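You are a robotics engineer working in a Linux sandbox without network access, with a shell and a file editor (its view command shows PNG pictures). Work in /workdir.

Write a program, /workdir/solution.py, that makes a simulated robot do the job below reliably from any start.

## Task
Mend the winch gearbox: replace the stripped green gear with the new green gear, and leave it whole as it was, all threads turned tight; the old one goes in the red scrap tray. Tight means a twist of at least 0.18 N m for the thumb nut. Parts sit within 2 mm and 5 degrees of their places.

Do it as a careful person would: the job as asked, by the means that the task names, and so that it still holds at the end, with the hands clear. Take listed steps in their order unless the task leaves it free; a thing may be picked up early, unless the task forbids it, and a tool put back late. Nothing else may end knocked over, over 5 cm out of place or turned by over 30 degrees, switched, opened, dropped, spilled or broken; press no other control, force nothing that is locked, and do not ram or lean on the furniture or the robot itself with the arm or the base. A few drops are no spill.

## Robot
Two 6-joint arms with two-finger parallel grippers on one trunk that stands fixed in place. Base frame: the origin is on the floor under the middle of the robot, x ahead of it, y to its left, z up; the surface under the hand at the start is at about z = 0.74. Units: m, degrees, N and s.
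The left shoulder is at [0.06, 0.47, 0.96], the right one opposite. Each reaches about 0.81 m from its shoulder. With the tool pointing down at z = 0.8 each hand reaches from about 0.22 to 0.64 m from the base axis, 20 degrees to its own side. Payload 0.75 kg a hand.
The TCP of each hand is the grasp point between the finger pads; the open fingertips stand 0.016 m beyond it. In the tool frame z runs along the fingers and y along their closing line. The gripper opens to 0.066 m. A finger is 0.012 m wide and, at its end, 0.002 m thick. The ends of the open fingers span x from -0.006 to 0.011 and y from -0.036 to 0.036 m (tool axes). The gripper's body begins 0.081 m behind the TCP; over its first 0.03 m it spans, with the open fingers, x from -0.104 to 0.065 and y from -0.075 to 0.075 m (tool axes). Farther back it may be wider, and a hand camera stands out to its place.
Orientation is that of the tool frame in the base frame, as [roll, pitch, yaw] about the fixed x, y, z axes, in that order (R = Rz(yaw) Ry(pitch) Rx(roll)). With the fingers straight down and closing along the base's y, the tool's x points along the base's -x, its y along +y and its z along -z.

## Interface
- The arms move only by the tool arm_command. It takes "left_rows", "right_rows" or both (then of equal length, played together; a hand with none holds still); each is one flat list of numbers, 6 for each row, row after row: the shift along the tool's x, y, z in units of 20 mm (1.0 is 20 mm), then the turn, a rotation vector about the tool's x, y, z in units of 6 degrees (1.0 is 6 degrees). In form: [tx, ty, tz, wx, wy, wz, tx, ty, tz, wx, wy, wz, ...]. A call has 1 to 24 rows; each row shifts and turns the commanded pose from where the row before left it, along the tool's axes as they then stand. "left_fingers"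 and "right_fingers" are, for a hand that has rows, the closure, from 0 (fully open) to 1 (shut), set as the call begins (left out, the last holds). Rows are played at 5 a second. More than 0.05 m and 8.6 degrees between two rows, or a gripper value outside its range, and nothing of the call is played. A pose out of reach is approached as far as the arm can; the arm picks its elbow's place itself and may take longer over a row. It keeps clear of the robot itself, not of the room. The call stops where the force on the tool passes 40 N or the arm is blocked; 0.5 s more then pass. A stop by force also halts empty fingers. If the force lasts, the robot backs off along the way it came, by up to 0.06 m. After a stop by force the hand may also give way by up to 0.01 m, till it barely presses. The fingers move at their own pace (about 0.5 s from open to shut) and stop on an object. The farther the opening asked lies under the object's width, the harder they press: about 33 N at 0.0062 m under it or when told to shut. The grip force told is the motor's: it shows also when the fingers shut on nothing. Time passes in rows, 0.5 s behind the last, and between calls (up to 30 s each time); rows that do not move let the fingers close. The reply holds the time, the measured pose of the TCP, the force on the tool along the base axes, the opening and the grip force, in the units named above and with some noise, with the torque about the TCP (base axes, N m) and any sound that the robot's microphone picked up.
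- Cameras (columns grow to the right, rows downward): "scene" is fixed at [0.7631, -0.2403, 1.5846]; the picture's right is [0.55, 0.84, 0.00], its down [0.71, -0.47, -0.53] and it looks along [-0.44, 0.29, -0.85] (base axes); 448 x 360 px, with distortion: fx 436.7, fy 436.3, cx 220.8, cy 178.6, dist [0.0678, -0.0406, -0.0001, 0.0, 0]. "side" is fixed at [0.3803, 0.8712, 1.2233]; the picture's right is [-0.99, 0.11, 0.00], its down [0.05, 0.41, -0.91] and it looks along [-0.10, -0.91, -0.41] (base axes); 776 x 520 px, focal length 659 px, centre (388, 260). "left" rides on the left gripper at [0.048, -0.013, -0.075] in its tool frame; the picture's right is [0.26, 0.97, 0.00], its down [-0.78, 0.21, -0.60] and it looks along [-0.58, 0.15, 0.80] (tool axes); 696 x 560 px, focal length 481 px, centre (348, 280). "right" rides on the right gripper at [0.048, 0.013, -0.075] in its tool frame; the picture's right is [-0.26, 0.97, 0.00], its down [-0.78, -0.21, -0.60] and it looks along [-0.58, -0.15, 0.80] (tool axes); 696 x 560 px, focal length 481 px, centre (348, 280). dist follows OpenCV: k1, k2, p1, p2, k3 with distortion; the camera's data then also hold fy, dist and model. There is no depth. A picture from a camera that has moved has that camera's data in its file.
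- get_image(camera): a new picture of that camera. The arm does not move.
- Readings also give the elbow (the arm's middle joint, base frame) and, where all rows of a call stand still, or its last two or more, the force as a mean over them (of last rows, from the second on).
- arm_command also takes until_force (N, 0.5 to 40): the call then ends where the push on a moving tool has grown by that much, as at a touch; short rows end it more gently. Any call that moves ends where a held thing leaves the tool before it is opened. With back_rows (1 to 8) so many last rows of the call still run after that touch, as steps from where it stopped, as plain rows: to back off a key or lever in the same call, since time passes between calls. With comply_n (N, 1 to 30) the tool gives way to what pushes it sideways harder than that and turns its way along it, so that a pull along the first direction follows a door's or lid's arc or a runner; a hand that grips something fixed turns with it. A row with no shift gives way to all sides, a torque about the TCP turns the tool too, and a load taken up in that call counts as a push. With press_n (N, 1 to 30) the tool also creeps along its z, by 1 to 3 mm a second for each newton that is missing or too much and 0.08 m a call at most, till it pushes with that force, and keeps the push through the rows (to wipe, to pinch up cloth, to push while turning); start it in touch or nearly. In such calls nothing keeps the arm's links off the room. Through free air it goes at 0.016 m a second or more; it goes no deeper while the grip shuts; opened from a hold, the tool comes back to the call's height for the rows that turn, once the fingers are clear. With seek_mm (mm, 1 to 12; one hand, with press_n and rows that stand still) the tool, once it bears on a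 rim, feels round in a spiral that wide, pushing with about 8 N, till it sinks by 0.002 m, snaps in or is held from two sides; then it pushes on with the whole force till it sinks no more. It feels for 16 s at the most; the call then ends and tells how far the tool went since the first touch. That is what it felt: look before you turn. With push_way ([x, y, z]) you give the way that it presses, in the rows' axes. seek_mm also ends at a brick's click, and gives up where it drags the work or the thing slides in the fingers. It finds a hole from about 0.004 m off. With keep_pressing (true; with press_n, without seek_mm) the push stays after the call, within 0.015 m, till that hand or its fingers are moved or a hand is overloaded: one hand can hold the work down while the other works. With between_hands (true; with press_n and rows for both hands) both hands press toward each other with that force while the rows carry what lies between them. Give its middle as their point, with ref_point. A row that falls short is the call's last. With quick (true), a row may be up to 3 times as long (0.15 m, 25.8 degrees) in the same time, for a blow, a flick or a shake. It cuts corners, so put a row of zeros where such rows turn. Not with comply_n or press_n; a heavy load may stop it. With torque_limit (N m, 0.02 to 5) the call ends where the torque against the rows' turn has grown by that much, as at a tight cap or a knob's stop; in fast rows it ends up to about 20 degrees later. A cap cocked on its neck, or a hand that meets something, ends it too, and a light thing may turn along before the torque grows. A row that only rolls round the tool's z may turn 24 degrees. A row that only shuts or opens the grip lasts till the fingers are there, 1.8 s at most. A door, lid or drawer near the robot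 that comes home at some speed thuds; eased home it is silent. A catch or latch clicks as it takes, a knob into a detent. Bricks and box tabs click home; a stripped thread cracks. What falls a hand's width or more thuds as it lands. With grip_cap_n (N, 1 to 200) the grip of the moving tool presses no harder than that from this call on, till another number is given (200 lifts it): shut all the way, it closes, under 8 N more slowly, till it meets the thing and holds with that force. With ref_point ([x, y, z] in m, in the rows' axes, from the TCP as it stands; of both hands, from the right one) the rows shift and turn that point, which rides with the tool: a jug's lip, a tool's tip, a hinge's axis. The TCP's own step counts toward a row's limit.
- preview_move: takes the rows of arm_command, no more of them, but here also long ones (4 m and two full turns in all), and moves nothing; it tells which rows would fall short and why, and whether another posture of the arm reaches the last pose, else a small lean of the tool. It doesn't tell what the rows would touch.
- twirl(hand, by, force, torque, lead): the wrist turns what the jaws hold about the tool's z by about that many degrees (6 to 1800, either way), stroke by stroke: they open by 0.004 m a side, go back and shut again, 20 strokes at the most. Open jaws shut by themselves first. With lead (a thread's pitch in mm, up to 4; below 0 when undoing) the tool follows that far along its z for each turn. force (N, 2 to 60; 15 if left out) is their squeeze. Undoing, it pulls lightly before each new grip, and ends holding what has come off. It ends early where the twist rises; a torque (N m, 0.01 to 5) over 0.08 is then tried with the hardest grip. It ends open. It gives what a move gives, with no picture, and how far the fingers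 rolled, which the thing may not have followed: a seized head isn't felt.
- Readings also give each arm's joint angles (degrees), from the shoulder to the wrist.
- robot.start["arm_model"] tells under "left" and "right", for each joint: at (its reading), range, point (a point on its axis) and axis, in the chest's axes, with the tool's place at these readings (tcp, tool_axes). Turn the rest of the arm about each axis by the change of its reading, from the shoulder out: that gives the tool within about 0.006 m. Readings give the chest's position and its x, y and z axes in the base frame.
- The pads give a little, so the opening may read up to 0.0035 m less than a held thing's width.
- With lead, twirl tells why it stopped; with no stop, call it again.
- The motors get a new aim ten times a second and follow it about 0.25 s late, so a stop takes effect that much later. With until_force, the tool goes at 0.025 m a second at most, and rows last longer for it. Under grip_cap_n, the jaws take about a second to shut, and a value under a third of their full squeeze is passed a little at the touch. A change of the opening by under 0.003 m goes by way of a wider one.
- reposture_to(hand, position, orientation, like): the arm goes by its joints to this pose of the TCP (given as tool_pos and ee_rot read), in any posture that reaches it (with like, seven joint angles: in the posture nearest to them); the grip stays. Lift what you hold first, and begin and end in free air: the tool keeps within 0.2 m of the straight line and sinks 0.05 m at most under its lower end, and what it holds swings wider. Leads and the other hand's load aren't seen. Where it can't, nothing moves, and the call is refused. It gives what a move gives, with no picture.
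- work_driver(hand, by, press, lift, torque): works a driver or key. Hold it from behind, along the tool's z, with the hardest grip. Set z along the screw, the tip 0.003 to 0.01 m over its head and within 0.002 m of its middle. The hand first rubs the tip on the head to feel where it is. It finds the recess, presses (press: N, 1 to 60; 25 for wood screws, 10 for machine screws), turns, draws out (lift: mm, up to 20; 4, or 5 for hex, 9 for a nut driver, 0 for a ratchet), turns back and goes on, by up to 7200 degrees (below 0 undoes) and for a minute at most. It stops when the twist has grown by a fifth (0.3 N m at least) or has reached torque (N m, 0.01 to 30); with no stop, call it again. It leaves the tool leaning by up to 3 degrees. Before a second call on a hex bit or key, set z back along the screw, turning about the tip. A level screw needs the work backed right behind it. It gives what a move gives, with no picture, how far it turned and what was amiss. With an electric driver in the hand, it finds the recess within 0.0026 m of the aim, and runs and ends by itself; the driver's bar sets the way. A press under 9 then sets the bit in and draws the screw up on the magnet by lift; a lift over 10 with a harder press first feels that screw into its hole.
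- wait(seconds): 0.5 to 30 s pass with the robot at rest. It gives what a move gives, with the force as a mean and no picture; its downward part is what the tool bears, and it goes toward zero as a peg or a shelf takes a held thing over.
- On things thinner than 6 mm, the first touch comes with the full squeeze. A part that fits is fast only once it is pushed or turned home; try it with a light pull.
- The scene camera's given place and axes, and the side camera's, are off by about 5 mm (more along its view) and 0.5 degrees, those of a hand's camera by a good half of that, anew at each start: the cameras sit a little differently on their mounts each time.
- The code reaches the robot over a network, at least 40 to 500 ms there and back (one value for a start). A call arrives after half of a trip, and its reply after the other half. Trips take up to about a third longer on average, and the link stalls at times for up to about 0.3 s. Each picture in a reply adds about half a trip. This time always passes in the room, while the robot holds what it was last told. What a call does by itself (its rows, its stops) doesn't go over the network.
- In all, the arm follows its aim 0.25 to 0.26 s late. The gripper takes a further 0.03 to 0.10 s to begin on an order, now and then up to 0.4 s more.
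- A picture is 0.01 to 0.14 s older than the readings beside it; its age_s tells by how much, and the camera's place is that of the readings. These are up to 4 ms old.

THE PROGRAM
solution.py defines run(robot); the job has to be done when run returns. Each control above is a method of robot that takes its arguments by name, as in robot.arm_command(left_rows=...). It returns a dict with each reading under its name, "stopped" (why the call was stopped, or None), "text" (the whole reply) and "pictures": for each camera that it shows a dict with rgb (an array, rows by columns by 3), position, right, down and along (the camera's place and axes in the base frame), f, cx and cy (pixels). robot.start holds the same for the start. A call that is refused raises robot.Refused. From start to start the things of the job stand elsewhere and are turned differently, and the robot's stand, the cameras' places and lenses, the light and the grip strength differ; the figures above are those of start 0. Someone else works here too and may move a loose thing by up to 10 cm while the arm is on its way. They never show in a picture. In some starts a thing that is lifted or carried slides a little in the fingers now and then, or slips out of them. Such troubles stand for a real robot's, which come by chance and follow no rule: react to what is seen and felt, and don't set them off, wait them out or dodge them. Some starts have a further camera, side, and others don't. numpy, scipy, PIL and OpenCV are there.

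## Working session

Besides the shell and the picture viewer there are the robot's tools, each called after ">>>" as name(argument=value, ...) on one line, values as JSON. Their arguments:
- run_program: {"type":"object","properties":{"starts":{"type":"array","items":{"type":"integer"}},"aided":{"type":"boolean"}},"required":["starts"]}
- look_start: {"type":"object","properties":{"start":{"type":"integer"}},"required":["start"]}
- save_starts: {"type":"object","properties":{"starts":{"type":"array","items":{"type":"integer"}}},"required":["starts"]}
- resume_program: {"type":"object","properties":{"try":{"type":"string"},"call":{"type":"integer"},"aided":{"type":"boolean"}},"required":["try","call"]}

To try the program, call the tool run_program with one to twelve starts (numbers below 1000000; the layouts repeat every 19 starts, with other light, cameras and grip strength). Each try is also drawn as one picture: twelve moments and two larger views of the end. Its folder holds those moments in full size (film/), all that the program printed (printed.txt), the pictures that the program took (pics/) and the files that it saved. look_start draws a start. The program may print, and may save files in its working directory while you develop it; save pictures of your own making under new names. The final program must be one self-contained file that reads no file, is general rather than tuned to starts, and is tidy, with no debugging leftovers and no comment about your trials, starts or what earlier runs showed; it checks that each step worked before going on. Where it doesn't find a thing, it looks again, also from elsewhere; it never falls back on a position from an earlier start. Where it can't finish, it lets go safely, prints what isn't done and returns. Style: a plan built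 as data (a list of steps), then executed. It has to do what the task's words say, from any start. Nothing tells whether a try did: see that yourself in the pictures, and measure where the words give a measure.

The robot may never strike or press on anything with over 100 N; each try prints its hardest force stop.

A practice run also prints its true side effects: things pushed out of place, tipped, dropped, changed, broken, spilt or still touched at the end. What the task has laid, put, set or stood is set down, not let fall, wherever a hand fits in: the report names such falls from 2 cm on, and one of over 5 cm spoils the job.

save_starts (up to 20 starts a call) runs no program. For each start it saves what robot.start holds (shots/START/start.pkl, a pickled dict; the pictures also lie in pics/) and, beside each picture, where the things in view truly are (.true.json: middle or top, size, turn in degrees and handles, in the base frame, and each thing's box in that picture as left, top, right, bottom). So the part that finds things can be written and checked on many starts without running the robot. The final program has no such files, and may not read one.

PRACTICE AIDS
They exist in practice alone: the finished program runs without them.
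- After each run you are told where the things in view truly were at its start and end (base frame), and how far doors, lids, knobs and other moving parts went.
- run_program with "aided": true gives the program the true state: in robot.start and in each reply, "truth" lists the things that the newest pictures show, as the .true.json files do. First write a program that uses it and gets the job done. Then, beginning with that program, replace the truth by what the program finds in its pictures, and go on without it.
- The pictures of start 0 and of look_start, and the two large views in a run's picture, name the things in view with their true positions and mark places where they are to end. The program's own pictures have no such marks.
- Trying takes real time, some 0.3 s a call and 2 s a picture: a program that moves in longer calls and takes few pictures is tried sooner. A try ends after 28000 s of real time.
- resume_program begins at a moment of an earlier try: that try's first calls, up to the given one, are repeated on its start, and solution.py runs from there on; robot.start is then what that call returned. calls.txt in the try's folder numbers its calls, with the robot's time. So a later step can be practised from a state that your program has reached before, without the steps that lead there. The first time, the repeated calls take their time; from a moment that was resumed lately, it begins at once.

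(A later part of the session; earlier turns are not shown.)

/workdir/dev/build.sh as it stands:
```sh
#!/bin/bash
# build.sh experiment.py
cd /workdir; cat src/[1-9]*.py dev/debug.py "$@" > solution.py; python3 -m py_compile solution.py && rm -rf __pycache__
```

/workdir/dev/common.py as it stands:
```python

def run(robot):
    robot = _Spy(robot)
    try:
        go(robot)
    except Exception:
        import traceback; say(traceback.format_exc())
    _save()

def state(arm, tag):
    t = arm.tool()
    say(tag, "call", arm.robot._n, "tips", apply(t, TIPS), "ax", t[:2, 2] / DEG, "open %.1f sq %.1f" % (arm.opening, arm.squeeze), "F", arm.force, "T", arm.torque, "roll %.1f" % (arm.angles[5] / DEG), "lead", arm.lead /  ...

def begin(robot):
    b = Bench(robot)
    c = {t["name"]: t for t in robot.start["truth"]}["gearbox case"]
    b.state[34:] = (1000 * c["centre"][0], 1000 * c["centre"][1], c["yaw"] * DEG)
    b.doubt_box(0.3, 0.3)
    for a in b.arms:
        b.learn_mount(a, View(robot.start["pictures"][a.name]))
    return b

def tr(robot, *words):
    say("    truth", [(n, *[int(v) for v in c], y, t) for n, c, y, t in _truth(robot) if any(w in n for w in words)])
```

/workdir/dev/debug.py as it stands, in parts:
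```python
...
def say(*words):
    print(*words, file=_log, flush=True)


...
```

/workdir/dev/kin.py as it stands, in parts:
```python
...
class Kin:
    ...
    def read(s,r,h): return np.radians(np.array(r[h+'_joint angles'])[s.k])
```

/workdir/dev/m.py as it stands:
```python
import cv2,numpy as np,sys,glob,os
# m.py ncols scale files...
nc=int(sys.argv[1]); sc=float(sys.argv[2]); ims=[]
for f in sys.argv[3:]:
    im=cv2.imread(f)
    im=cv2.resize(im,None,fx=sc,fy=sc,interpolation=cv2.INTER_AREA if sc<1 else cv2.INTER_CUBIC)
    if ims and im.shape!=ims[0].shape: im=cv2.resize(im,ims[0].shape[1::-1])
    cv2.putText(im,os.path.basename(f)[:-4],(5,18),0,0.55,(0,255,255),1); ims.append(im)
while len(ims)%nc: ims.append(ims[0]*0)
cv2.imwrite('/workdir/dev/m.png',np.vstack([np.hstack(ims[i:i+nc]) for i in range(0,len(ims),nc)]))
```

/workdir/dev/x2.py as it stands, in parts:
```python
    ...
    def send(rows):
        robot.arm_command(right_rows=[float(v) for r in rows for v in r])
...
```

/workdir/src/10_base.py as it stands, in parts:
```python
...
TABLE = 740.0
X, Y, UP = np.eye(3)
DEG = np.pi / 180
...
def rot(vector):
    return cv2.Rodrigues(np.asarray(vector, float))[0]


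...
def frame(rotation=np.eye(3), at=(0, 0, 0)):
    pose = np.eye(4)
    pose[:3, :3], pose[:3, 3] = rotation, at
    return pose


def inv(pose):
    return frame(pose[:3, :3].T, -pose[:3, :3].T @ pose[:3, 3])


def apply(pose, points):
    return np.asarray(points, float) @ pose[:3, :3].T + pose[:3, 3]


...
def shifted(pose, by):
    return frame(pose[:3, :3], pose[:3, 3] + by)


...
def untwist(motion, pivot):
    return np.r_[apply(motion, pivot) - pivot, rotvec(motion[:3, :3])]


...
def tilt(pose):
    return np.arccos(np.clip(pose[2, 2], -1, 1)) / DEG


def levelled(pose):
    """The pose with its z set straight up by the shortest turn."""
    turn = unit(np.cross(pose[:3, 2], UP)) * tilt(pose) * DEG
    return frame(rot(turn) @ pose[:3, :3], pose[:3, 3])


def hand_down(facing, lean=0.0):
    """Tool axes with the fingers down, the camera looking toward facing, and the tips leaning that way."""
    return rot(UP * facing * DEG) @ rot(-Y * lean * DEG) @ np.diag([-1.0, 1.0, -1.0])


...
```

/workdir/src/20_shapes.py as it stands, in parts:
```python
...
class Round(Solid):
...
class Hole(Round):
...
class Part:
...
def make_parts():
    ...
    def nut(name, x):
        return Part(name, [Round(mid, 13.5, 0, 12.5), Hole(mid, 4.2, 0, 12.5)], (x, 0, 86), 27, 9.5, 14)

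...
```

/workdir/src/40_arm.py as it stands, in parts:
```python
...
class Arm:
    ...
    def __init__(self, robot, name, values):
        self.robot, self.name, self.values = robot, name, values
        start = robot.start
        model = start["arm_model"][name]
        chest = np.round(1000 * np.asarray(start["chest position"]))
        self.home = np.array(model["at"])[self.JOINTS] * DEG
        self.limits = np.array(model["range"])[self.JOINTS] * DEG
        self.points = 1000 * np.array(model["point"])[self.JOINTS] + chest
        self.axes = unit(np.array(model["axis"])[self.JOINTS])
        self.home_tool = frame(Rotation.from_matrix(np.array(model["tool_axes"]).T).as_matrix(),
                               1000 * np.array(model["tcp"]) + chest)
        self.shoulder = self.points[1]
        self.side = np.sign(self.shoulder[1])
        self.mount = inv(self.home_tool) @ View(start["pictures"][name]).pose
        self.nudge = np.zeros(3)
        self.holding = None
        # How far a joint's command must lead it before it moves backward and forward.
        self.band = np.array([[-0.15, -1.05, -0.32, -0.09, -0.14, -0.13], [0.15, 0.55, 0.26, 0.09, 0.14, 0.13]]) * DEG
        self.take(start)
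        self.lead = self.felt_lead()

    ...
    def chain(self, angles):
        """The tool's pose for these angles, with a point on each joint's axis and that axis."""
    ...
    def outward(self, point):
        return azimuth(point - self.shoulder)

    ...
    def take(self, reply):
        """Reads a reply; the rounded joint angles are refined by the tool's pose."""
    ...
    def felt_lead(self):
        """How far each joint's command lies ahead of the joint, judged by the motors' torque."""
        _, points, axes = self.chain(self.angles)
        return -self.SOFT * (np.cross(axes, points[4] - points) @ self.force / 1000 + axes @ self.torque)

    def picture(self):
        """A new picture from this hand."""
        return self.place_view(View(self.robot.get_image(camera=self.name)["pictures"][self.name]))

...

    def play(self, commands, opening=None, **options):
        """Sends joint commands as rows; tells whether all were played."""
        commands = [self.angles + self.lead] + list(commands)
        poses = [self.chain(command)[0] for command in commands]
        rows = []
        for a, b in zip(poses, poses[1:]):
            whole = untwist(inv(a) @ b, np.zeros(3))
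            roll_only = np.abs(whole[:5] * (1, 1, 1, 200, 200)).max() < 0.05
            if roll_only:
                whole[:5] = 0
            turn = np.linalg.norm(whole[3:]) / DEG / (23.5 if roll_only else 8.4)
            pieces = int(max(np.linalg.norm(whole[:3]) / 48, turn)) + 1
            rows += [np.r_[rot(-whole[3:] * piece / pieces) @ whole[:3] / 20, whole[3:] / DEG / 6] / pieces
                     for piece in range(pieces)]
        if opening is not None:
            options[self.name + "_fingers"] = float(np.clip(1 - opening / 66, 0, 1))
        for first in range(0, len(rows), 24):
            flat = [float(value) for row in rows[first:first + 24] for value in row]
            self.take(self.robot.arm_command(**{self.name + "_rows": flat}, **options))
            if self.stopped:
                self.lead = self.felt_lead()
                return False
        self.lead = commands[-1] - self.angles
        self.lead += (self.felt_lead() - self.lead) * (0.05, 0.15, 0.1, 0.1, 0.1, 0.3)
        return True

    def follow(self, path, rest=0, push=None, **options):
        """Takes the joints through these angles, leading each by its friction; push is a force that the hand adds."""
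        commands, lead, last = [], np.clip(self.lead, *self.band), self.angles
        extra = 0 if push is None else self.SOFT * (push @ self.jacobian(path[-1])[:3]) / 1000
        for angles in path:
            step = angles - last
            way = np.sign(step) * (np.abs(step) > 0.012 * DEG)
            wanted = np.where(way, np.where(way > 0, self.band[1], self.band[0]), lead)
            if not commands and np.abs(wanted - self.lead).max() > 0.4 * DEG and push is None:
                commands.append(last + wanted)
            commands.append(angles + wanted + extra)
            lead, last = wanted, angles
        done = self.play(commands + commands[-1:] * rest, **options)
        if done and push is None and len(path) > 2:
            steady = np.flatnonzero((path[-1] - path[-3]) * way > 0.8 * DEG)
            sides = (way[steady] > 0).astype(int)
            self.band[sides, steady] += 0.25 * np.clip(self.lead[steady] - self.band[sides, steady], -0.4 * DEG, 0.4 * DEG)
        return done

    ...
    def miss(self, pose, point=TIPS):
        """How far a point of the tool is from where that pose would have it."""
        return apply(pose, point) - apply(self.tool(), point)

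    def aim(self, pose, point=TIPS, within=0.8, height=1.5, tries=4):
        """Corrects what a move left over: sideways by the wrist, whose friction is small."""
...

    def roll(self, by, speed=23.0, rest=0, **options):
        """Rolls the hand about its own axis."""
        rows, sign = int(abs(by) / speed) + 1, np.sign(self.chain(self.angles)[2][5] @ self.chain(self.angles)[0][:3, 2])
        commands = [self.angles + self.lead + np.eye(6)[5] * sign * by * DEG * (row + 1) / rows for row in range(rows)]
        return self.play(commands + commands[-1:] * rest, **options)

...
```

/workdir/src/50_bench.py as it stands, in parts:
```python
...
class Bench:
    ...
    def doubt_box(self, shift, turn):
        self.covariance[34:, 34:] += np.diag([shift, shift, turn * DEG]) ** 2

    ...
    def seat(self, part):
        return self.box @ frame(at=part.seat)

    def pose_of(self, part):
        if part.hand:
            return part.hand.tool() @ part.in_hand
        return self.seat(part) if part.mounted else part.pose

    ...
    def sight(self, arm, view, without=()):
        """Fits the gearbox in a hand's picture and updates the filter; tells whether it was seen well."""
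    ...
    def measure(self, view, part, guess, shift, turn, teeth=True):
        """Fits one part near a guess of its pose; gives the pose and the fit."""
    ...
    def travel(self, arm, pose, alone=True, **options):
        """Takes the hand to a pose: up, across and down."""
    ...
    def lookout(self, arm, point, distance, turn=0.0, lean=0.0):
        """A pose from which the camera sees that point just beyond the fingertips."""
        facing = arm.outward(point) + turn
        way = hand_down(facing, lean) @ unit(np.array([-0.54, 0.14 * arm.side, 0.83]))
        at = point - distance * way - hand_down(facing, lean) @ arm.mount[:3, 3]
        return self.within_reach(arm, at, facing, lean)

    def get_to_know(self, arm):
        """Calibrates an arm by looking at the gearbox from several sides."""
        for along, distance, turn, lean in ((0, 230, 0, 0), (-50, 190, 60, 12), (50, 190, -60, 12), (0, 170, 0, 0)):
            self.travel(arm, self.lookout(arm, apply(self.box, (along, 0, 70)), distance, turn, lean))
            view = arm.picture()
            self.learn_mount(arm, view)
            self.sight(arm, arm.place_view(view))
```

>>> run_program(starts=[0], aided=true)

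```text
start 0: the program ran to its end; ended at 237 s after 97 calls; force stops 0; side effects: winch nut b is still touched; picture: runs/009_start0/film.png
truly, at the start (base frame, m): gearbox case middle [0.437, 0.046, 0.786], turned -113.0 degrees; orange gear middle [0.444, 0.063, 0.795], turned -113.0 degrees; green gear middle [0.413, 0.346, 0.764], turned -134.0 degrees; blue drum gear middle [0.416, -0.004, 0.804], turned -113.0 degrees; bridge bar middle [0.437, 0.046, 0.822], turned -113.0 degrees; thumb nut middle [0.475, 0.138, 0.832], turned -113.0 degrees; thumb nut middle [0.398, -0.046, 0.832], turned -113.0 degrees; stripped green gear middle [0.432, 0.028, 0.8], turned -113.0 degrees; winch scrap top [0.438, -0.162, 0.744], turned -102.0 degrees; red scrap tray middle [0.438, -0.162, 0.755], turned -102.0 degrees; peg board middle [0.446, 0.295, 0.752], turned -75.0 degrees; model wheel middle [0.644, -0.05, 0.755], turned -58.0 degrees; nine-hole beam middle [0.61, -0.21, 0.745], turned -28.0 degrees; wheels tray middle [0.67, -0.05, 0.76], turned -90.0 degrees; thirty-six-tooth gear middle [0.63, 0.111, 0.747], turned -78.0 degrees; twenty-four-tooth gear middle [0.63, 0.17, 0.747], turned -50.0 degrees
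truly, at the end (base frame, m): gearbox case middle [0.437, 0.046, 0.786], turned -113.0 degrees; orange gear middle [0.443, 0.062, 0.795], turned -113.0 degrees; green gear middle [0.413, 0.346, 0.764], turned -134.0 degrees; blue drum gear middle [0.415, -0.005, 0.804], turned -113.0 degrees; bridge bar middle [0.437, 0.046, 0.822], turned -113.0 degrees; thumb nut middle [0.475, 0.138, 0.832], turned -113.0 degrees; thumb nut middle [0.397, -0.047, 0.862], turned 24.0 degrees; stripped green gear middle [0.431, 0.028, 0.8], turned -113.0 degrees; winch scrap top [0.438, -0.162, 0.744], turned -102.0 degrees; red scrap tray middle [0.438, -0.162, 0.755], turned -102.0 degrees; model wheel middle [0.644, -0.05, 0.755], turned -58.0 degrees; nine-hole beam middle [0.61, -0.21, 0.745], turned -28.0 degrees; wheels tray middle [0.67, -0.05, 0.76], turned -90.0 degrees; thirty-six-tooth gear middle [0.63, 0.111, 0.747], turned -78.0 degrees; model wheel middle [0.696, 0.01, 0.755], turned -52.0 degrees; model wheel middle [0.696, -0.11, 0.755], turned -62.0 degrees
```

```bash
cd /workdir; cat runs/009_start0/log.txt | cut -c1-230
```

```text
n001_sight score 0.46 n 1111 [-2.3  -0.14  0.19] [0.5  1.42 2.1 ]
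n002_sight score 0.52 n 793 [ 0.   -0.   -0.64] [ 0.31  0.53 -0.05]
n003_sight score 0.44 n 828 [ 0.96 -0.44 -0.25] [-0.21 -0.01 -0.27]
n004_sight score 0.52 n 914 [0.09 0.2  0.02] [0.04 0.04 0.07]
hover call 12 tips [397.61 -45.13 860.01] ax [-0.03  0.22] open 66.0 sq 0.2 F [12.  15.6 -2.3] T [-0.17  0.09  0.03] roll 142.6 lead [-0.16 -1.13  0.14 -0.01  0.12  0.18]
n005_sight score 0.50 n 221 [-0.01  0.59  0.74] [ 0.16  0.25 -0.04]
miss [-1.44 -0.29 -2.75]
miss [ 0.51 -0.42  0.46]
at nut call 16 tips [397.43 -45.64 830.55] ax [-0.45  0.58] open 39.9 sq 0.1 F [2.  3.5 2.3] T [-0.26  0.06  0.  ] roll 142.3 lead [ 0.06  0.32  0.34 -0.04 -0.18  0.14]
shut call 17 tips [398.24 -46.23 829.69] ax [-0.39  0.63] open 26.4 sq 32.6 F [6.3 7.1 4.8] T [-0.3   0.25  0.01] roll 142.2 lead [ 0.17  0.34  0.22 -0.03  0.03  0.19]
  break call 18 tips [398.25 -46.09 829.65] ax [-0.36  0.66] open 26.4 sq 32.8 F [2.6 2.9 4.5] T [-0.32  0.18 -0.05] roll 142.0 lead [ 0.15  0.39  0.23 -0.01  0.05 -0.46]
  break call 19 tips [398.2  -46.22 829.69] ax [-0.47  0.54] open 26.4 sq 32.9 F [-7.8 -9.6  0. ] T [ 0.29 -0.47 -0.1 ] roll 141.1 lead [ 0.15  0.33  0.38  0.   -0.15 -0.53]
  break call 20 tips [398.25 -46.2  829.67] ax [-0.46  0.53] open 26.4 sq 32.6 F [2.4 2.2 3.4] T [-0.29  0.1  -0.1 ] roll 140.2 lead [ 0.14  0.34  0.4   0.03 -0.17 -0.57]
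  break call 21 tips [398.22 -46.16 829.68] ax [-0.49  0.57] open 26.4 sq 33.4 F [2.5 3.4 4.8] T [-0.31  0.09 -0.07] roll 139.0 lead [ 0.15  0.39  0.41 -0.01 -0.17 -0.33]
  break call 22 tips [398.46 -46.09 829.54] ax [-0.43  0.67] open 26.4 sq 32.9 F [7.9 9.1 6.7] T [-0.36  0.17 -0.09] roll 138.1 lead [ 0.17  0.49  0.38 -0.01 -0.02 -0.41]
  break call 23 tips [398.43 -46.13 829.57] ax [-0.4   0.71] open 26.4 sq 33.1 F [6.8 9.1 6.2] T [-0.34  0.15 -0.04] roll 137.1 lead [ 0.16  0.58  0.34 -0.01  0.04 -0.33]
  break call 24 tips [398.36 -46.18 829.65] ax [-0.41  0.71] open 26.4 sq 32.4 F [-4.4 -6.1  0.4] T [ 0.24 -0.32 -0.08] roll 136.1 lead [ 0.16  0.57  0.29 -0.    0.06 -0.34]
  break call 25 tips [398.31 -46.27 829.68] ax [-0.43  0.66] open 26.4 sq 33.1 F [-3.7 -4.7  0.5] T [ 0.2  -0.3  -0.04] roll 135.1 lead [ 0.15  0.53  0.29  0.03  0.02 -0.3 ]
turned call 27 tips [397.37 -45.55 830.26] ax [-0.45  0.62] open 26.4 sq 32.7 F [-7.4 -8.9 -1. ] T [ 0.22 -0.32  0.  ] roll -145.3 lead [ 0.    0.52  0.28  0.11 -0.06  0.05]
open call 28 tips [397.25 -45.59 830.15] ax [-0.49  0.62] open 38.4 sq 0.0 F [0.5 1.5 1.7] T [-0.09  0.    0.03] roll -145.4 lead [ 0.    0.47  0.27  0.08 -0.08  0.12]
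back call 30 tips [396.6  -46.63 828.44] ax [-0.59  0.36] open 38.4 sq 0.0 F [-1.7 -3.6  1.2] T [-0.19  0.12  0.02] roll 142.3 lead [ 0.    0.37  0.06  0.1  -0.09  0.35]
n006_sight score 0.56 n 128 [-0.02 -0.12 -0.23] [-0.17  0.23 -0.  ]
n007_measure_drum-end_nut score 0.41 n 91 [ 0.02 -0.02  0.8 ] [ 0.05  0.01 -0.  ]
nut [100.01   0.02  86.8 ] [437.07  46.04] -112.9806752931863
    truth [('gearbox case', 437, 46, 786, -113.0, 0), ('thumb nut', 475, 138, 832, -113.0, 0), ('thumb nut', 398, -46, 833, 175.0, 0)]
miss [-0.72 -0.42  0.28]
at nut call 35 tips [398.75 -45.6  831.53] ax [-0.2  0.4] open 38.4 sq 0.0 F [-0.6 -0.8  0.1] T [ 0.09 -0.11  0.02] roll 142.2 lead [-0.01  0.23 -0.02  0.2   0.25  0.11]
shut call 36 tips [398.03 -45.4  831.56] ax [-0.33  0.4 ] open 26.7 sq 32.8 F [-0.4 -0.6  1.8] T [ 0.03 -0.08 -0.01] roll 142.2 lead [-0.04  0.26  0.01  0.09  0.15  0.06]
turned call 38 tips [398.15 -45.42 832.15] ax [-0.48  0.34] open 26.7 sq 32.6 F [1.1 1.9 2.5] T [-0.2  -0.22 -0.06] roll -145.5 lead [-0.01  0.21  0.29  0.11 -0.15 -0.26]
open call 39 tips [398.05 -45.4  832.15] ax [-0.47  0.32] open 37.8 sq 0.0 F [-0.6 -0.6 -0.3] T [ 0.05 -0.13  0.01] roll -145.6 lead [-0.02  0.18  0.25  0.11 -0.13 -0.07]
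back call 41 tips [397.22 -45.93 830.98] ax [-0.61  0.2 ] open 37.8 sq 0.1 F [1.7 2.5 1.8] T [-0.19  0.13  0.02] roll 142.0 lead [-0.03  0.15  0.1   0.03 -0.12  0.27]
n008_sight score 0.62 n 132 [ 0.33  0.08 -0.06] [-0.22  0.18  0.03]
n009_measure_drum-end_nut score 0.46 n 91 [0.02 0.02 0.83] [ 0.02  0.05 -0.  ]
nut [99.98  0.01 87.63] [436.97  46.04] -113.03839666746944
    truth [('gearbox case', 437, 46, 786, -113.0, 0), ('thumb nut', 475, 138, 832, -113.0, 0), ('thumb nut', 398, -46, 834, 102.0, 0)]
miss [-0.32  0.51  0.48]
at nut call 43 tips [398.15 -46.49 832.16] ax [-0.45 -0.03] open 37.8 sq 0.0 F [-1.5 -1.7 -0.7] T [0.05 0.13 0.01] roll 142.1 lead [-0.03  0.13 -0.23  0.07  0.13  0.01]
shut call 44 tips [398.2  -46.43 832.17] ax [-0.46 -0.03] open 26.7 sq 33.7 F [-3.5 -4.5  0.8] T [ 0.09 -0.23  0.03] roll 142.1 lead [-0.03  0.15 -0.17  0.08  0.1   0.04]
turned call 46 tips [397.28 -45.79 832.95] ax [-0.47 -0.11] open 26.7 sq 33.2 F [2.7 4.3 2.6] T [-0.43  0.07 -0.06] roll -145.6 lead [-0.17  0.18 -0.02  0.19 -0.11 -0.24]
open call 47 tips [397.41 -45.68 832.82] ax [-0.42 -0.06] open 37.8 sq 0.0 F [3.6 4.8 0.6] T [-0.23  0.07  0.02] roll -145.7 lead [-0.16  0.14 -0.05  0.19 -0.02 -0.06]
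back call 49 tips [398.62 -46.28 834.28] ax [-0.41 -0.14] open 37.8 sq 0.0 F [-5.3 -7.3  1.1] T [0.   0.05 0.02] roll 141.8 lead [-0.03  0.16  0.26  0.17 -0.37  0.32]
n010_sight score 0.59 n 133 [-0.22  0.06 -0.12] [-0.19  0.17  0.02]
n011_measure_drum-end_nut score 0.45 n 91 [-0.03  0.03  1.05] [-0.02 -0.03 -0.  ]
nut [99.98 -0.04 88.68] [437.15  46.05] -113.03053706352098
    truth [('gearbox case', 437, 46, 786, -113.0, 0), ('thumb nut', 475, 138, 832, -113.0, 0), ('thumb nut', 398, -46, 835, 30.0, 0)]
miss [-0.52  0.29 -0.57]
at nut call 50 tips [398.55 -46.27 834.26] ax [-0.42 -0.14] open 37.8 sq 0.0 F [-5.3 -7.3  1.1] T [0.   0.05 0.02] roll 141.8 lead [-0.03  0.16  0.26  0.17 -0.37  0.32]
shut call 51 tips [398.23 -45.99 834.16] ax [-0.44 -0.14] open 26.4 sq 33.1 F [-1.1 -1.8  3.1] T [-0.13  0.01  0.01] roll 141.9 lead [-0.07  0.22  0.27  0.15 -0.34  0.19]
turned call 53 tips [397.57 -45.66 835.03] ax [-0.51 -0.04] open 26.4 sq 32.9 F [-4.6 -5.9  1. ] T [-0.04 -0.23  0.01] roll -145.7 lead [-0.1   0.38  0.15  0.11 -0.31 -0.14]
open call 54 tips [398.87 -45.27 834.61] ax [-0.34  0.21] open 38.4 sq 0.0 F [4.3 5.3 1.2] T [-0.26  0.11  0.03] roll -145.8 lead [-0.01  0.29  0.13  0.08  0.03  0.02]
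back call 56 tips [398.87 -45.89 833.47] ax [-0.31  0.1 ] open 38.4 sq 0.1 F [1.3 0.8 1.6] T [-0.08  0.15 -0.04] roll 141.9 lead [ 0.01  0.25 -0.01  0.1   0.12  0.17]
n012_sight score 0.61 n 134 [ 0.07  0.11 -0.13] [-0.2   0.16  0.03]
n013_measure_drum-end_nut score 0.43 n 91 [ 0.05 -0.    0.88] [-0.04  0.01  0.  ]
nut [99.99  0.04 89.56] [437.21  46.  ] -113.04806921394207
    truth [('gearbox case', 437, 46, 786, -113.0, 0), ('thumb nut', 475, 138, 832, -113.0, 0), ('thumb nut', 398, -46, 836, -44.0, 0)]
miss [-0.62  0.06  1.19]
at nut call 58 tips [398.68 -46.07 833.38] ax [-0.4   0.04] open 38.4 sq 0.1 F [-1.8 -2.4 -0.2] T [ 0.16 -0.17  0.04] roll 141.9 lead [ 0.02  0.22 -0.01  0.26  0.14  0.14]
shut call 59 tips [398.09 -46.2  833.55] ax [-0.48 -0.04] open 26.4 sq 33.6 F [-5.8 -8.2 -0.5] T [ 0.28 -0.31  0.02] roll 141.9 lead [-0.01  0.26 -0.03  0.22  0.04  0.11]
turned call 61 tips [397.3  -45.65 834.09] ax [-0.73 -0.09] open 26.4 sq 33.2 F [ -8.5 -12.    0. ] T [ 0.17 -0.31 -0.01] roll -145.7 lead [-0.05  0.22  0.2   0.12 -0.28 -0.23]
open call 62 tips [397.49 -45.52 834.11] ax [-0.7  -0.08] open 38.4 sq 0.1 F [-2.2 -2.6  1.6] T [-0.23  0.12  0.01] roll -145.7 lead [-0.05  0.21  0.24  0.13 -0.29 -0.11]
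back call 64 tips [397.94 -45.64 833.87] ax [-0.64 -0.09] open 38.4 sq 0.1 F [0.7 2.  1.2] T [-0.13  0.12  0.02] roll 141.6 lead [-0.02  0.15  0.28  0.12 -0.25  0.46]
n014_sight score 0.62 n 143 [ 0.49  0.88 -0.16] [-0.02  0.07 -0.05]
n015_measure_drum-end_nut score 0.39 n 91 [0.07 0.01 0.95] [-0.01 -0.06  0.  ]
nut [99.96  0.07 90.5 ] [436.83  45.33] -113.02511956838376
    truth [('gearbox case', 437, 46, 786, -113.0, 0), ('thumb nut', 475, 138, 832, -113.0, 0), ('thumb nut', 398, -47, 837, -117.0, 0)]
miss [-0.27 -1.99  0.78]
at nut call 69 tips [397.99 -44.7  834.73] ax [-0.81  0.14] open 38.4 sq 0.0 F [-2.7 -1.4  0.8] T [0.01 0.   0.02] roll 141.5 lead [ 0.01  0.14 -0.   -0.11  0.1   0.15]
shut call 70 tips [398.19 -44.68 834.69] ax [-0.78  0.17] open 26.4 sq 33.3 F [4.1 5.2 2.9] T [-0.29  0.08  0.03] roll 141.5 lead [ 0.02  0.16  0.03 -0.08  0.12  0.16]
turned call 72 tips [398.83 -45.19 835.32] ax [-0.62  0.19] open 26.4 sq 33.1 F [-4.7 -6.  -0.2] T [-0.2  -0.22 -0.04] roll -145.8 lead [ 0.05  0.3  -0.16  0.13  0.23 -0.44]
open call 73 tips [398.12 -45.75 835.94] ax [-0.84 -0.02] open 38.4 sq 0.0 F [-7.2 -8.5 -0.7] T [ 0.13 -0.18 -0.01] roll -146.2 lead [ 0.04  0.29 -0.04  0.09 -0.16 -0.04]
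back call 75 tips [398.48 -45.2  835.54] ax [-0.68  0.04] open 38.4 sq 0.2 F [ 0.4 -0.5  0.4] T [ 0.02  0.03 -0.01] roll 141.2 lead [ 0.01  0.2   0.01  0.1  -0.01  0.37]
n016_sight score 0.59 n 139 [-0.26 -0.75 -0.06] [-0.16  0.18  0.01]
n017_measure_drum-end_nut score 0.39 n 91 [ 0.08 -0.01  0.96] [-0.01 -0.    0.  ]
nut [99.98  0.08 91.46] [437.01  45.78] -113.04572800147028
    truth [('gearbox case', 437, 46, 786, -113.0, 0), ('thumb nut', 475, 138, 832, -113.0, 0), ('thumb nut', 398, -47, 838, 171.0, 0)]
miss [0.32 0.33 1.46]
at nut call 77 tips [397.55 -46.57 835.01] ax [-0.89 -0.23] open 38.4 sq 0.1 F [-3.9 -5.2 -1.1] T [ 0.12 -0.22 -0.05] roll 141.2 lead [ 0.02  0.17 -0.1  -0.05  0.08  0.02]
shut call 78 tips [398.05 -46.75 835.05] ax [-0.93 -0.14] open 26.7 sq 32.4 F [3.4 3.6 1.2] T [-0.19  0.08 -0.02] roll 141.2 lead [ 0.1   0.14 -0.06 -0.11  0.08 -0.01]
turned call 80 tips [397.42 -46.12 835.73] ax [-0.87 -0.14] open 26.7 sq 32.6 F [-5.8 -7.1 -0.6] T [ 0.1  -0.21  0.04] roll -146.4 lead [-0.02  0.22 -0.09  0.01  0.07 -0.22]
open call 81 tips [397.15 -46.42 836.29] ax [-0.99 -0.26] open 37.8 sq 0.1 F [ -8.6 -10.1  -0.4] T [ 0.15 -0.2   0.03] roll -146.5 lead [-0.02  0.24  0.02 -0.   -0.19 -0.05]
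back call 83 tips [397.32 -46.6  836.01] ax [-0.97 -0.31] open 37.8 sq 0.0 F [-0.7  0.4  1.4] T [-0.18  0.12  0.  ] roll 140.8 lead [-0.01  0.19  0.06 -0.   -0.21  0.44]
n018_sight score 0.58 n 137 [-0.04  0.18 -0.06] [-0.12  0.14  0.01]
n019_measure_drum-end_nut score 0.37 n 91 [0.19 0.05 0.49] [0.02 0.03 0.  ]
nut [99.88  0.16 91.95] [437.12  45.77] -113.0424112697792
    truth [('gearbox case', 437, 46, 786, -113.0, 0), ('thumb nut', 475, 138, 832, -113.0, 0), ('thumb nut', 398, -46, 839, 98.0, 0)]
miss [0.62 0.23 0.96]
at nut call 84 tips [397.35 -46.48 836.  ] ax [-0.97 -0.31] open 37.8 sq 0.0 F [-0.7  0.4  1.4] T [-0.18  0.12  0.  ] roll 140.8 lead [-0.01  0.19  0.06 -0.   -0.21  0.44]
shut call 85 tips [398.29 -46.   835.97] ax [-0.8  -0.11] open 26.7 sq 32.4 F [3.2 5.1 2.5] T [-0.26  0.12  0.03] roll 141.0 lead [0.02 0.2  0.07 0.01 0.04 0.23]
turned call 87 tips [397.93 -45.69 836.  ] ax [-0.81 -0.04] open 26.7 sq 33.2 F [-0.6  0.  -0.6] T [ 0.13 -0.2   0.  ] roll -146.5 lead [-0.02  0.22 -0.03  0.02  0.15 -0.21]
open call 88 tips [397.6  -46.53 836.14] ax [-0.95 -0.23] open 37.8 sq 0.1 F [-3.6 -4.3 -1.1] T [ 0.14 -0.17 -0.01] roll -146.5 lead [ 0.    0.19 -0.03  0.04 -0.08 -0.13]
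back call 90 tips [397.49 -46.49 835.09] ax [-0.89 -0.25] open 37.8 sq 0.0 F [-0.2 -0.3 -0.4] T [-0.01 -0.05  0.02] roll 141.1 lead [-0.02  0.11 -0.13  0.04  0.09  0.21]
n020_sight score 0.59 n 136 [ 0.29  0.02 -0.16] [-0.1   0.13 -0.02]
n021_measure_drum-end_nut score 0.36 n 91 [0.37 0.   0.11] [0.02 0.02 0.  ]
nut [99.85  0.34 92.07] [436.95  45.77] -113.0523431294158
    truth [('gearbox case', 437, 46, 786, -113.0, 0), ('thumb nut', 475, 138, 832, -113.0, 0), ('thumb nut', 398, -47, 839, 27.0, 0)]
lifted call 96 tips [397.41 -47.41 857.95] ax [-1.23 -0.5 ] open 26.4 sq 32.4 F [ 1.3  2.2 -5.4] T [ 0.1  -0.22  0.01] roll 141.3 lead [ 0.06 -1.27 -0.25  0.05  0.    0.05]
    truth [('gearbox case', 437, 46, 786, -113.0, 0), ('thumb nut', 475, 138, 832, -113.0, 0), ('thumb nut', 397, -47, 862, 24.0, 1)]
[[-0.14 -1.05 -0.12 -0.05 -0.19 -0.15]
 [ 0.1   0.4   0.31  0.15  0.03  0.13]]
```

```bash
cd /workdir; sed -n 34,46p runs/009_start0/calls.txt; ls -l --time-style=full-iso runs/009_start0/solution.py runs/009_start0/film.png runs/009_start0/n001* runs/009_start0/n021* runs/008_start0/solution.py runs/008_start0/film.png; cat runs/009_start0/printed.txt; python3 dev/m.py 2 1 runs/009_start0/n006*.jpg runs/009_start0/n021*.jpg runs/009_start0/pics/097_right.png runs/009_start0/n005*.jpg
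```

```text
34 71.2 s arm_command
35 72.3 s arm_command
36 73.5 s arm_command
37 79.1 s arm_command
38 83.0 s arm_command
39 84.2 s arm_command
40 89.7 s arm_command
41 93.4 s arm_command
42 93.7 s get_image
43 95.0 s arm_command
44 96.2 s arm_command
45 101.7 s arm_command
46 105.5 s arm_command
-rw-r--r-- 1 agent agent 1070429 1970-01-01 00:00:00.000000000 +0000 runs/008_start0/film.png
-rw-r--r-- 1 agent agent   49197 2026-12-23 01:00:28.339088207 +0000 runs/008_start0/solution.py
-rw-r--r-- 1 agent agent 1085677 1970-01-01 00:00:00.000000000 +0000 runs/009_start0/film.png
-rw-r--r-- 1 agent agent  120928 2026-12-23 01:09:22.777520686 +0000 runs/009_start0/n001_sight.jpg
-rw-r--r-- 1 agent agent  101372 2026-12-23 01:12:50.233622921 +0000 runs/009_start0/n021_measure_drum-end_nut.jpg
-rw-r--r-- 1 agent agent   51704 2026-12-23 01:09:16.745435092 +0000 runs/009_start0/solution.py[ WARN:0@0.012] global loadsave.cpp:275 findDecoder imread_('runs/009_start0/pics/097_right.png'): can't open/read file: check file path/integrity
Traceback (most recent call last):
  File "/workdir/dev/m.py", line 6, in <module>
    im=cv2.resize(im,None,fx=sc,fy=sc,interpolation=cv2.INTER_AREA if sc<1 else cv2.INTER_CUBIC)
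cv2.error: OpenCV(4.12.0) /io/opencv/modules/imgproc/src/resize.cpp:4208: error: (-215:Assertion failed) !ssize.empty() in function 'resize'
```

View /workdir/dev/m.png

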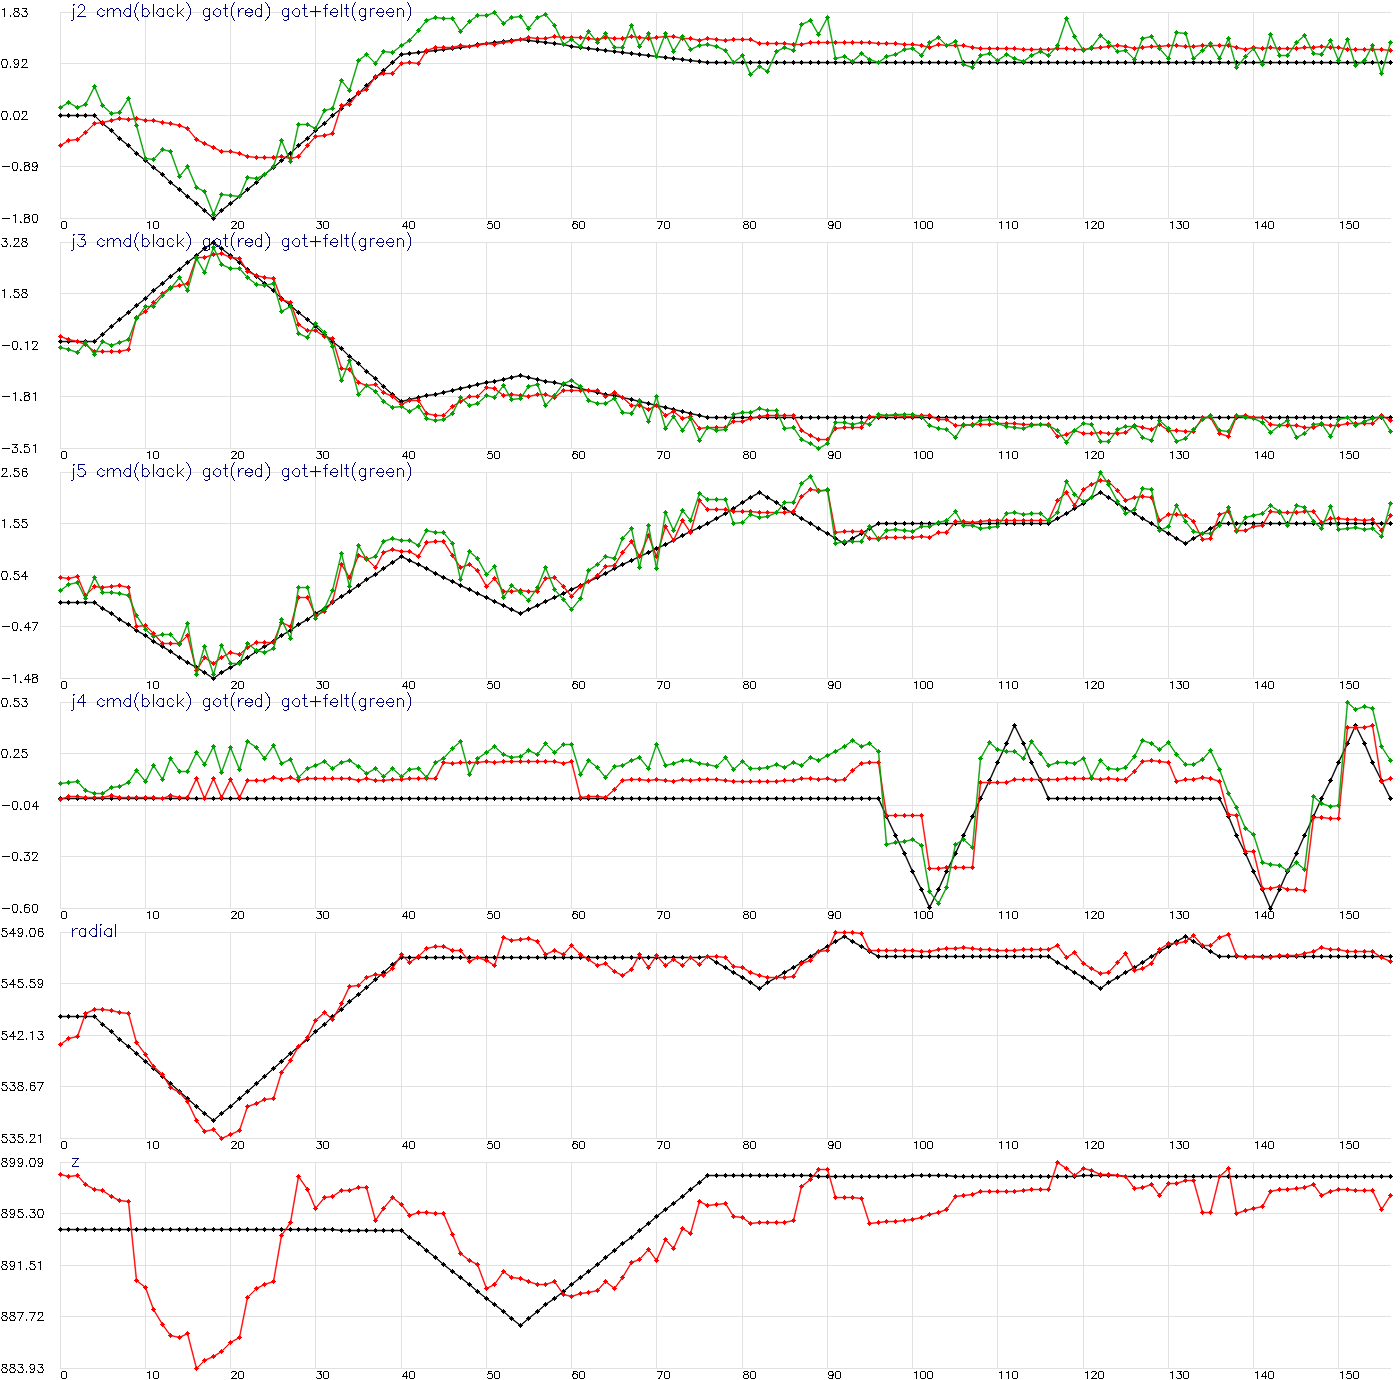

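```bash
cd /workdir; ls runs/009_start0/pics | tail -2; python3 dev/m.py 2 1 runs/009_start0/n006*.jpg runs/009_start0/n021*.jpg $(ls runs/009_start0/pics/*.png | tail -1) runs/009_start0/n005*.jpg
```

```text
125_right.json
125_right.png
```

View /workdir/dev/m.png

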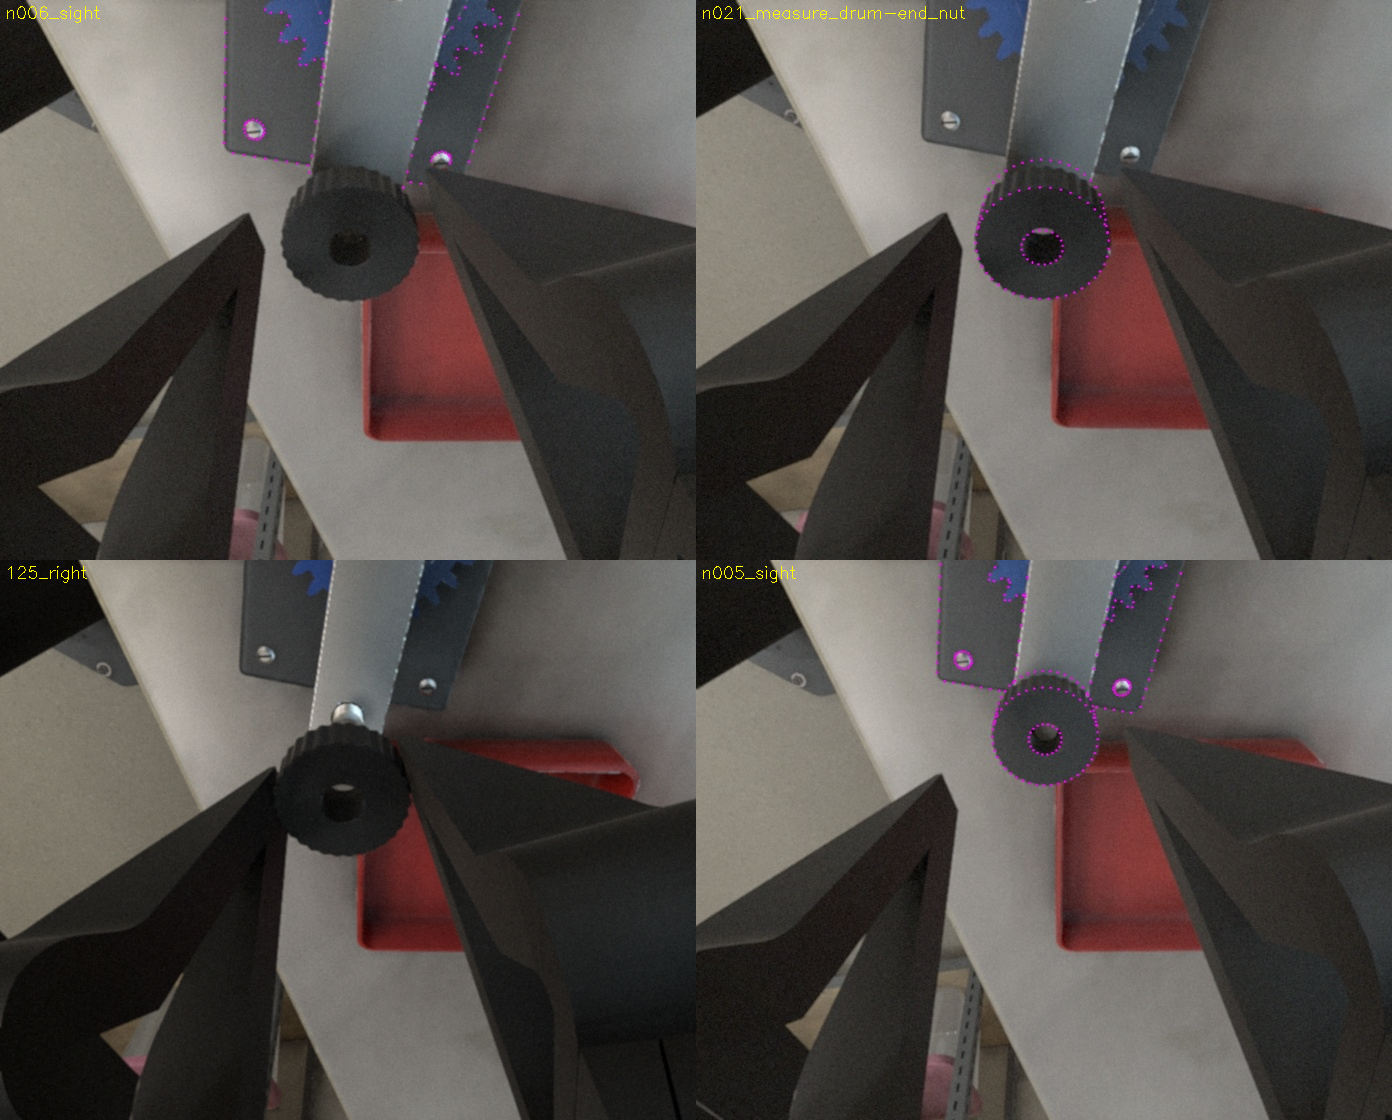

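```bash
cd /workdir; python3 - <<'E'
p='src/40_arm.py'; s=open(p).read()
old=s[s.index("    def play(self"):s.index("    def follow(self")]
new='''    def send(self, rows, command, opening=None, **options):
        """Plays rows that end at this joint command; tells whether all were played."""
        if opening is not None:
            options[self.name + "_fingers"] = float(np.clip(1 - opening / 66, 0, 1))
        for first in range(0, len(rows), 24):
            flat = [float(value) for row in rows[first:first + 24] for value in row / (20, 20, 20, *[6 * DEG] * 3)]
            self.take(self.robot.arm_command(**{self.name + "_rows": flat}, **options))
            if self.stopped:
                self.lead = self.felt_lead()
                return False
        self.lead = command - self.angles
        self.lead += (self.felt_lead() - self.lead) * (0.05, 0.15, 0.1, 0.1, 0.1, 0.3)
        return True

    def play(self, commands, **options):
        """Sends joint commands as rows."""
        poses = [self.chain(command)[0] for command in [self.angles + self.lead] + commands]
        rows = []
        for a, b in zip(poses, poses[1:]):
            whole = untwist(inv(a) @ b, np.zeros(3))
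            pieces = int(max(np.linalg.norm(whole[:3]) / 48, np.linalg.norm(whole[3:]) / DEG / 8.4)) + 1
            rows += [np.r_[rot(-whole[3:] * piece / pieces) @ whole[:3], whole[3:]] / pieces for piece in range(pieces)]
        return self.send(rows, commands[-1], **options)

'''
s=s.replace(old,new)
old=s[s.index("    def roll(self"):]
new='''    def roll(self, by, speed=23.5, rest=0, **options):
        """Rolls the hand about its own axis; seen from above, more than 0 is clockwise."""
        count, axis = int(abs(by) / speed) + 1, np.eye(6)[5]
        rows = [axis * by * DEG / count] * count + [np.zeros(6)] * rest
        return self.send(rows, self.angles + self.lead + axis * self.spin * by * DEG, **options)

    def fingers(self, opening, **options):
        """Sets the opening and waits for the fingers."""
        self.send([np.zeros(6)], self.angles + self.lead, opening, **options)
'''
s=s.replace(old,new)
s=s.replace('''        self.side = np.sign(self.shoulder[1])
''','''        self.side = np.sign(self.shoulder[1])
        self.spin = np.sign(self.axes[5] @ self.home_tool[:3, 2])
''')
s=s.replace("[[-0.15, -1.05, -0.32, -0.09, -0.14, -0.13], [0.15, 0.55, 0.26, 0.09, 0.14, 0.13]]","[[-0.15, -1.05, -0.25, -0.09, -0.14, -0.13], [0.15, 0.5, 0.28, 0.09, 0.1, 0.13]]")
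open(p,'w').write(s)
p='src/20_shapes.py'; s=open(p).read()
s=s.replace("[Round(mid, 13.5, 0, 12.5), Hole(mid, 4.2, 0, 12.5)], (x, 0, 86), 27, 9.5, 14)","[Round(mid, 13.5, 0.3, 12.1), Hole(mid, 4.2, 0, 12.1)], (x, 0, 86), 26.6, 7.5, 14)")
open(p,'w').write(s)
E
cat > dev/x3.py <<'E'

def grasp_pose(b, arm, part, pose, facing):
    top = apply(pose, UP * part.height)
    return frame(hand_down(facing), top + UP * (16 - part.bite))

def lift(b, arm, part, by):
    part.in_hand = inv(arm.tool()) @ b.pose_of(part); part.hand = arm; arm.holding = part; part.mounted = False
    arm.go(shifted(arm.tool(), UP * by), pace=4); state(arm, "lifted")
    v = arm.picture(); b.doubt_box(1, 0.5); b.sight(arm, v)
    pose, fit = b.measure(v, part, b.pose_of(part), 1.5, 2.5)
    part.in_hand = inv(arm.tool()) @ pose
    say("in hand", part.in_hand[:3, 3], part.in_hand[:3, 2] / DEG); tr(b.robot, "nut", "case", "bar", "green", "drum")

def set_down(b, arm, part, at, facing):
    tool = frame(hand_down(facing), (0, 0, 0))
    want = levelled(tool @ part.in_hand); want[:3, 3] = (*at, TABLE)
    goal = want @ inv(part.in_hand)
    b.travel(arm, shifted(goal, UP * 15)); arm.go(shifted(goal, -UP * 1), pace=4); say("miss", arm.miss(goal)); state(arm, "down")
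    part.pose = levelled(b.pose_of(part)); part.pose[2, 3] = TABLE; part.hand = arm.holding = None
    arm.fingers(part.width + 14); arm.go(shifted(arm.tool(), UP * 30))
    v = arm.picture(); pose, fit = b.measure(v, part, part.pose, 1.5, 1.5); say("lies", pose[:3, 3], tilt(pose)); tr(b.robot, "nut", "case", "bar", "green", "drum")

def unscrew(b, arm, nut):
    def grasp(rise):
        pose = shifted(b.seat(nut), UP * rise)
        return grasp_pose(b, arm, nut, pose, arm.outward(pose[:3, 3]) - 155)
    b.travel(arm, shifted(grasp(0), UP * 30), opening=40)
    b.sight(arm, arm.picture())
    arm.go(grasp(0), pace=12)
    for k in range(7):
        arm.aim(grasp(1.07 * k), within=1.2, height=2); arm.fingers(0); arm.roll(-310); state(arm, "turned")
        if k < 6: arm.fingers(38); arm.roll(310)
    nut.mounted = False; nut.pose = shifted(b.seat(nut), UP * 6.5)
    lift(b, arm, nut, 20)

def pick(b, arm, part, facing, by):
    g = lambda: grasp_pose(b, arm, part, b.pose_of(part), facing)
    b.travel(arm, shifted(g(), UP * 45), opening=66); b.doubt_box(1, 0.5); b.sight(arm, arm.picture())
    arm.go(shifted(g(), UP * 20), opening=part.width + 14)
    arm.go(g(), pace=10); arm.aim(g()); say("miss", arm.miss(g())); arm.picture(); arm.fingers(0); state(arm, "shut")
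    lift(b, arm, part, by)

def views(b, arm):
    for along, distance, turn, lean in ((40, 150, 0, 0), (40, 140, -60, 25), (60, 140, -90, 30), (-20, 140, -50, 30)):
        b.travel(arm, b.lookout(arm, apply(b.box, (along, 0, 70)), distance, turn, lean), opening=66); b.sight(arm, arm.picture())

def go(robot):
    b = begin(robot); P = b.parts; L, R = b.arms; yaw = b.state[36] / DEG
    b.get_to_know(L); unscrew(b, L, P["motor-end nut"]); set_down(b, L, P["motor-end nut"], (370, 200), -40)
    b.get_to_know(R); unscrew(b, R, P["drum-end nut"]); set_down(b, R, P["drum-end nut"], (520, -90), 40)
    pick(b, R, P["bridge bar"], yaw + 180, 25); set_down(b, R, P["bridge bar"], (440, -310), 10)
    views(b, R)
    pick(b, R, P["drum gear"], yaw + 180, 45); set_down(b, R, P["drum gear"], (420, -390), 10)
    pick(b, R, P["stripped gear"], yaw + 180, 55)
    TAB = P["stripped gear"]; set_down(b, R, TAB, (500, -390), 10)
    views(b, R)
    _pickle.dump((b.state, b.covariance, {k: (p.pose, p.mounted, [getattr(s, "phase", 0) for s in p.solids]) for k, p in P.items()}), open("bench.pkl", "wb"))
E
dev/build.sh dev/common.py dev/x3.py
```

```text
(no output)
```

>>> run_program(starts=[0], aided=true)

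```text
start 0: the program ran to its end; ended at 248 s after 115 calls; force stops 0; side effects: none; picture: runs/010_start0/film.png
truly, at the start (base frame, m): gearbox case middle [0.437, 0.046, 0.786], turned -113.0 degrees; orange gear middle [0.444, 0.063, 0.795], turned -113.0 degrees; green gear middle [0.413, 0.346, 0.764], turned -134.0 degrees; blue drum gear middle [0.416, -0.004, 0.804], turned -113.0 degrees; bridge bar middle [0.437, 0.046, 0.822], turned -113.0 degrees; thumb nut middle [0.475, 0.138, 0.832], turned -113.0 degrees; thumb nut middle [0.398, -0.046, 0.832], turned -113.0 degrees; stripped green gear middle [0.432, 0.028, 0.8], turned -113.0 degrees; winch scrap top [0.438, -0.162, 0.744], turned -102.0 degrees; red scrap tray middle [0.438, -0.162, 0.755], turned -102.0 degrees; peg board middle [0.446, 0.295, 0.752], turned -75.0 degrees; model wheel middle [0.644, -0.05, 0.755], turned -58.0 degrees; nine-hole beam middle [0.61, -0.21, 0.745], turned -28.0 degrees; wheels tray middle [0.67, -0.05, 0.76], turned -90.0 degrees; thirty-six-tooth gear middle [0.63, 0.111, 0.747], turned -78.0 degrees; twenty-four-tooth gear middle [0.63, 0.17, 0.747], turned -50.0 degrees
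truly, at the end (base frame, m): gearbox case middle [0.437, 0.046, 0.786], turned -113.0 degrees; orange gear middle [0.444, 0.063, 0.795], turned -113.0 degrees; green gear middle [0.413, 0.346, 0.764], turned -134.0 degrees; blue drum gear middle [0.416, -0.004, 0.804], turned -113.0 degrees; bridge bar middle [0.437, 0.046, 0.822], turned -113.0 degrees; thumb nut middle [0.37, 0.2, 0.747], turned 95.0 degrees; thumb nut middle [0.519, -0.089, 0.747], turned 83.0 degrees; stripped green gear middle [0.432, 0.028, 0.8], turned -113.0 degrees; winch scrap top [0.438, -0.162, 0.744], turned -102.0 degrees; red scrap tray middle [0.438, -0.162, 0.755], turned -102.0 degrees; model wheel middle [0.644, -0.05, 0.755], turned -58.0 degrees; nine-hole beam middle [0.61, -0.21, 0.745], turned -28.0 degrees; wheels tray middle [0.67, -0.05, 0.76], turned -90.0 degrees; model wheel middle [0.696, -0.11, 0.755], turned -62.0 degrees; model wheel middle [0.696, 0.01, 0.755], turned -52.0 degrees; thirty-six-tooth gear middle [0.63, 0.111, 0.747], turned -78.0 degrees
```

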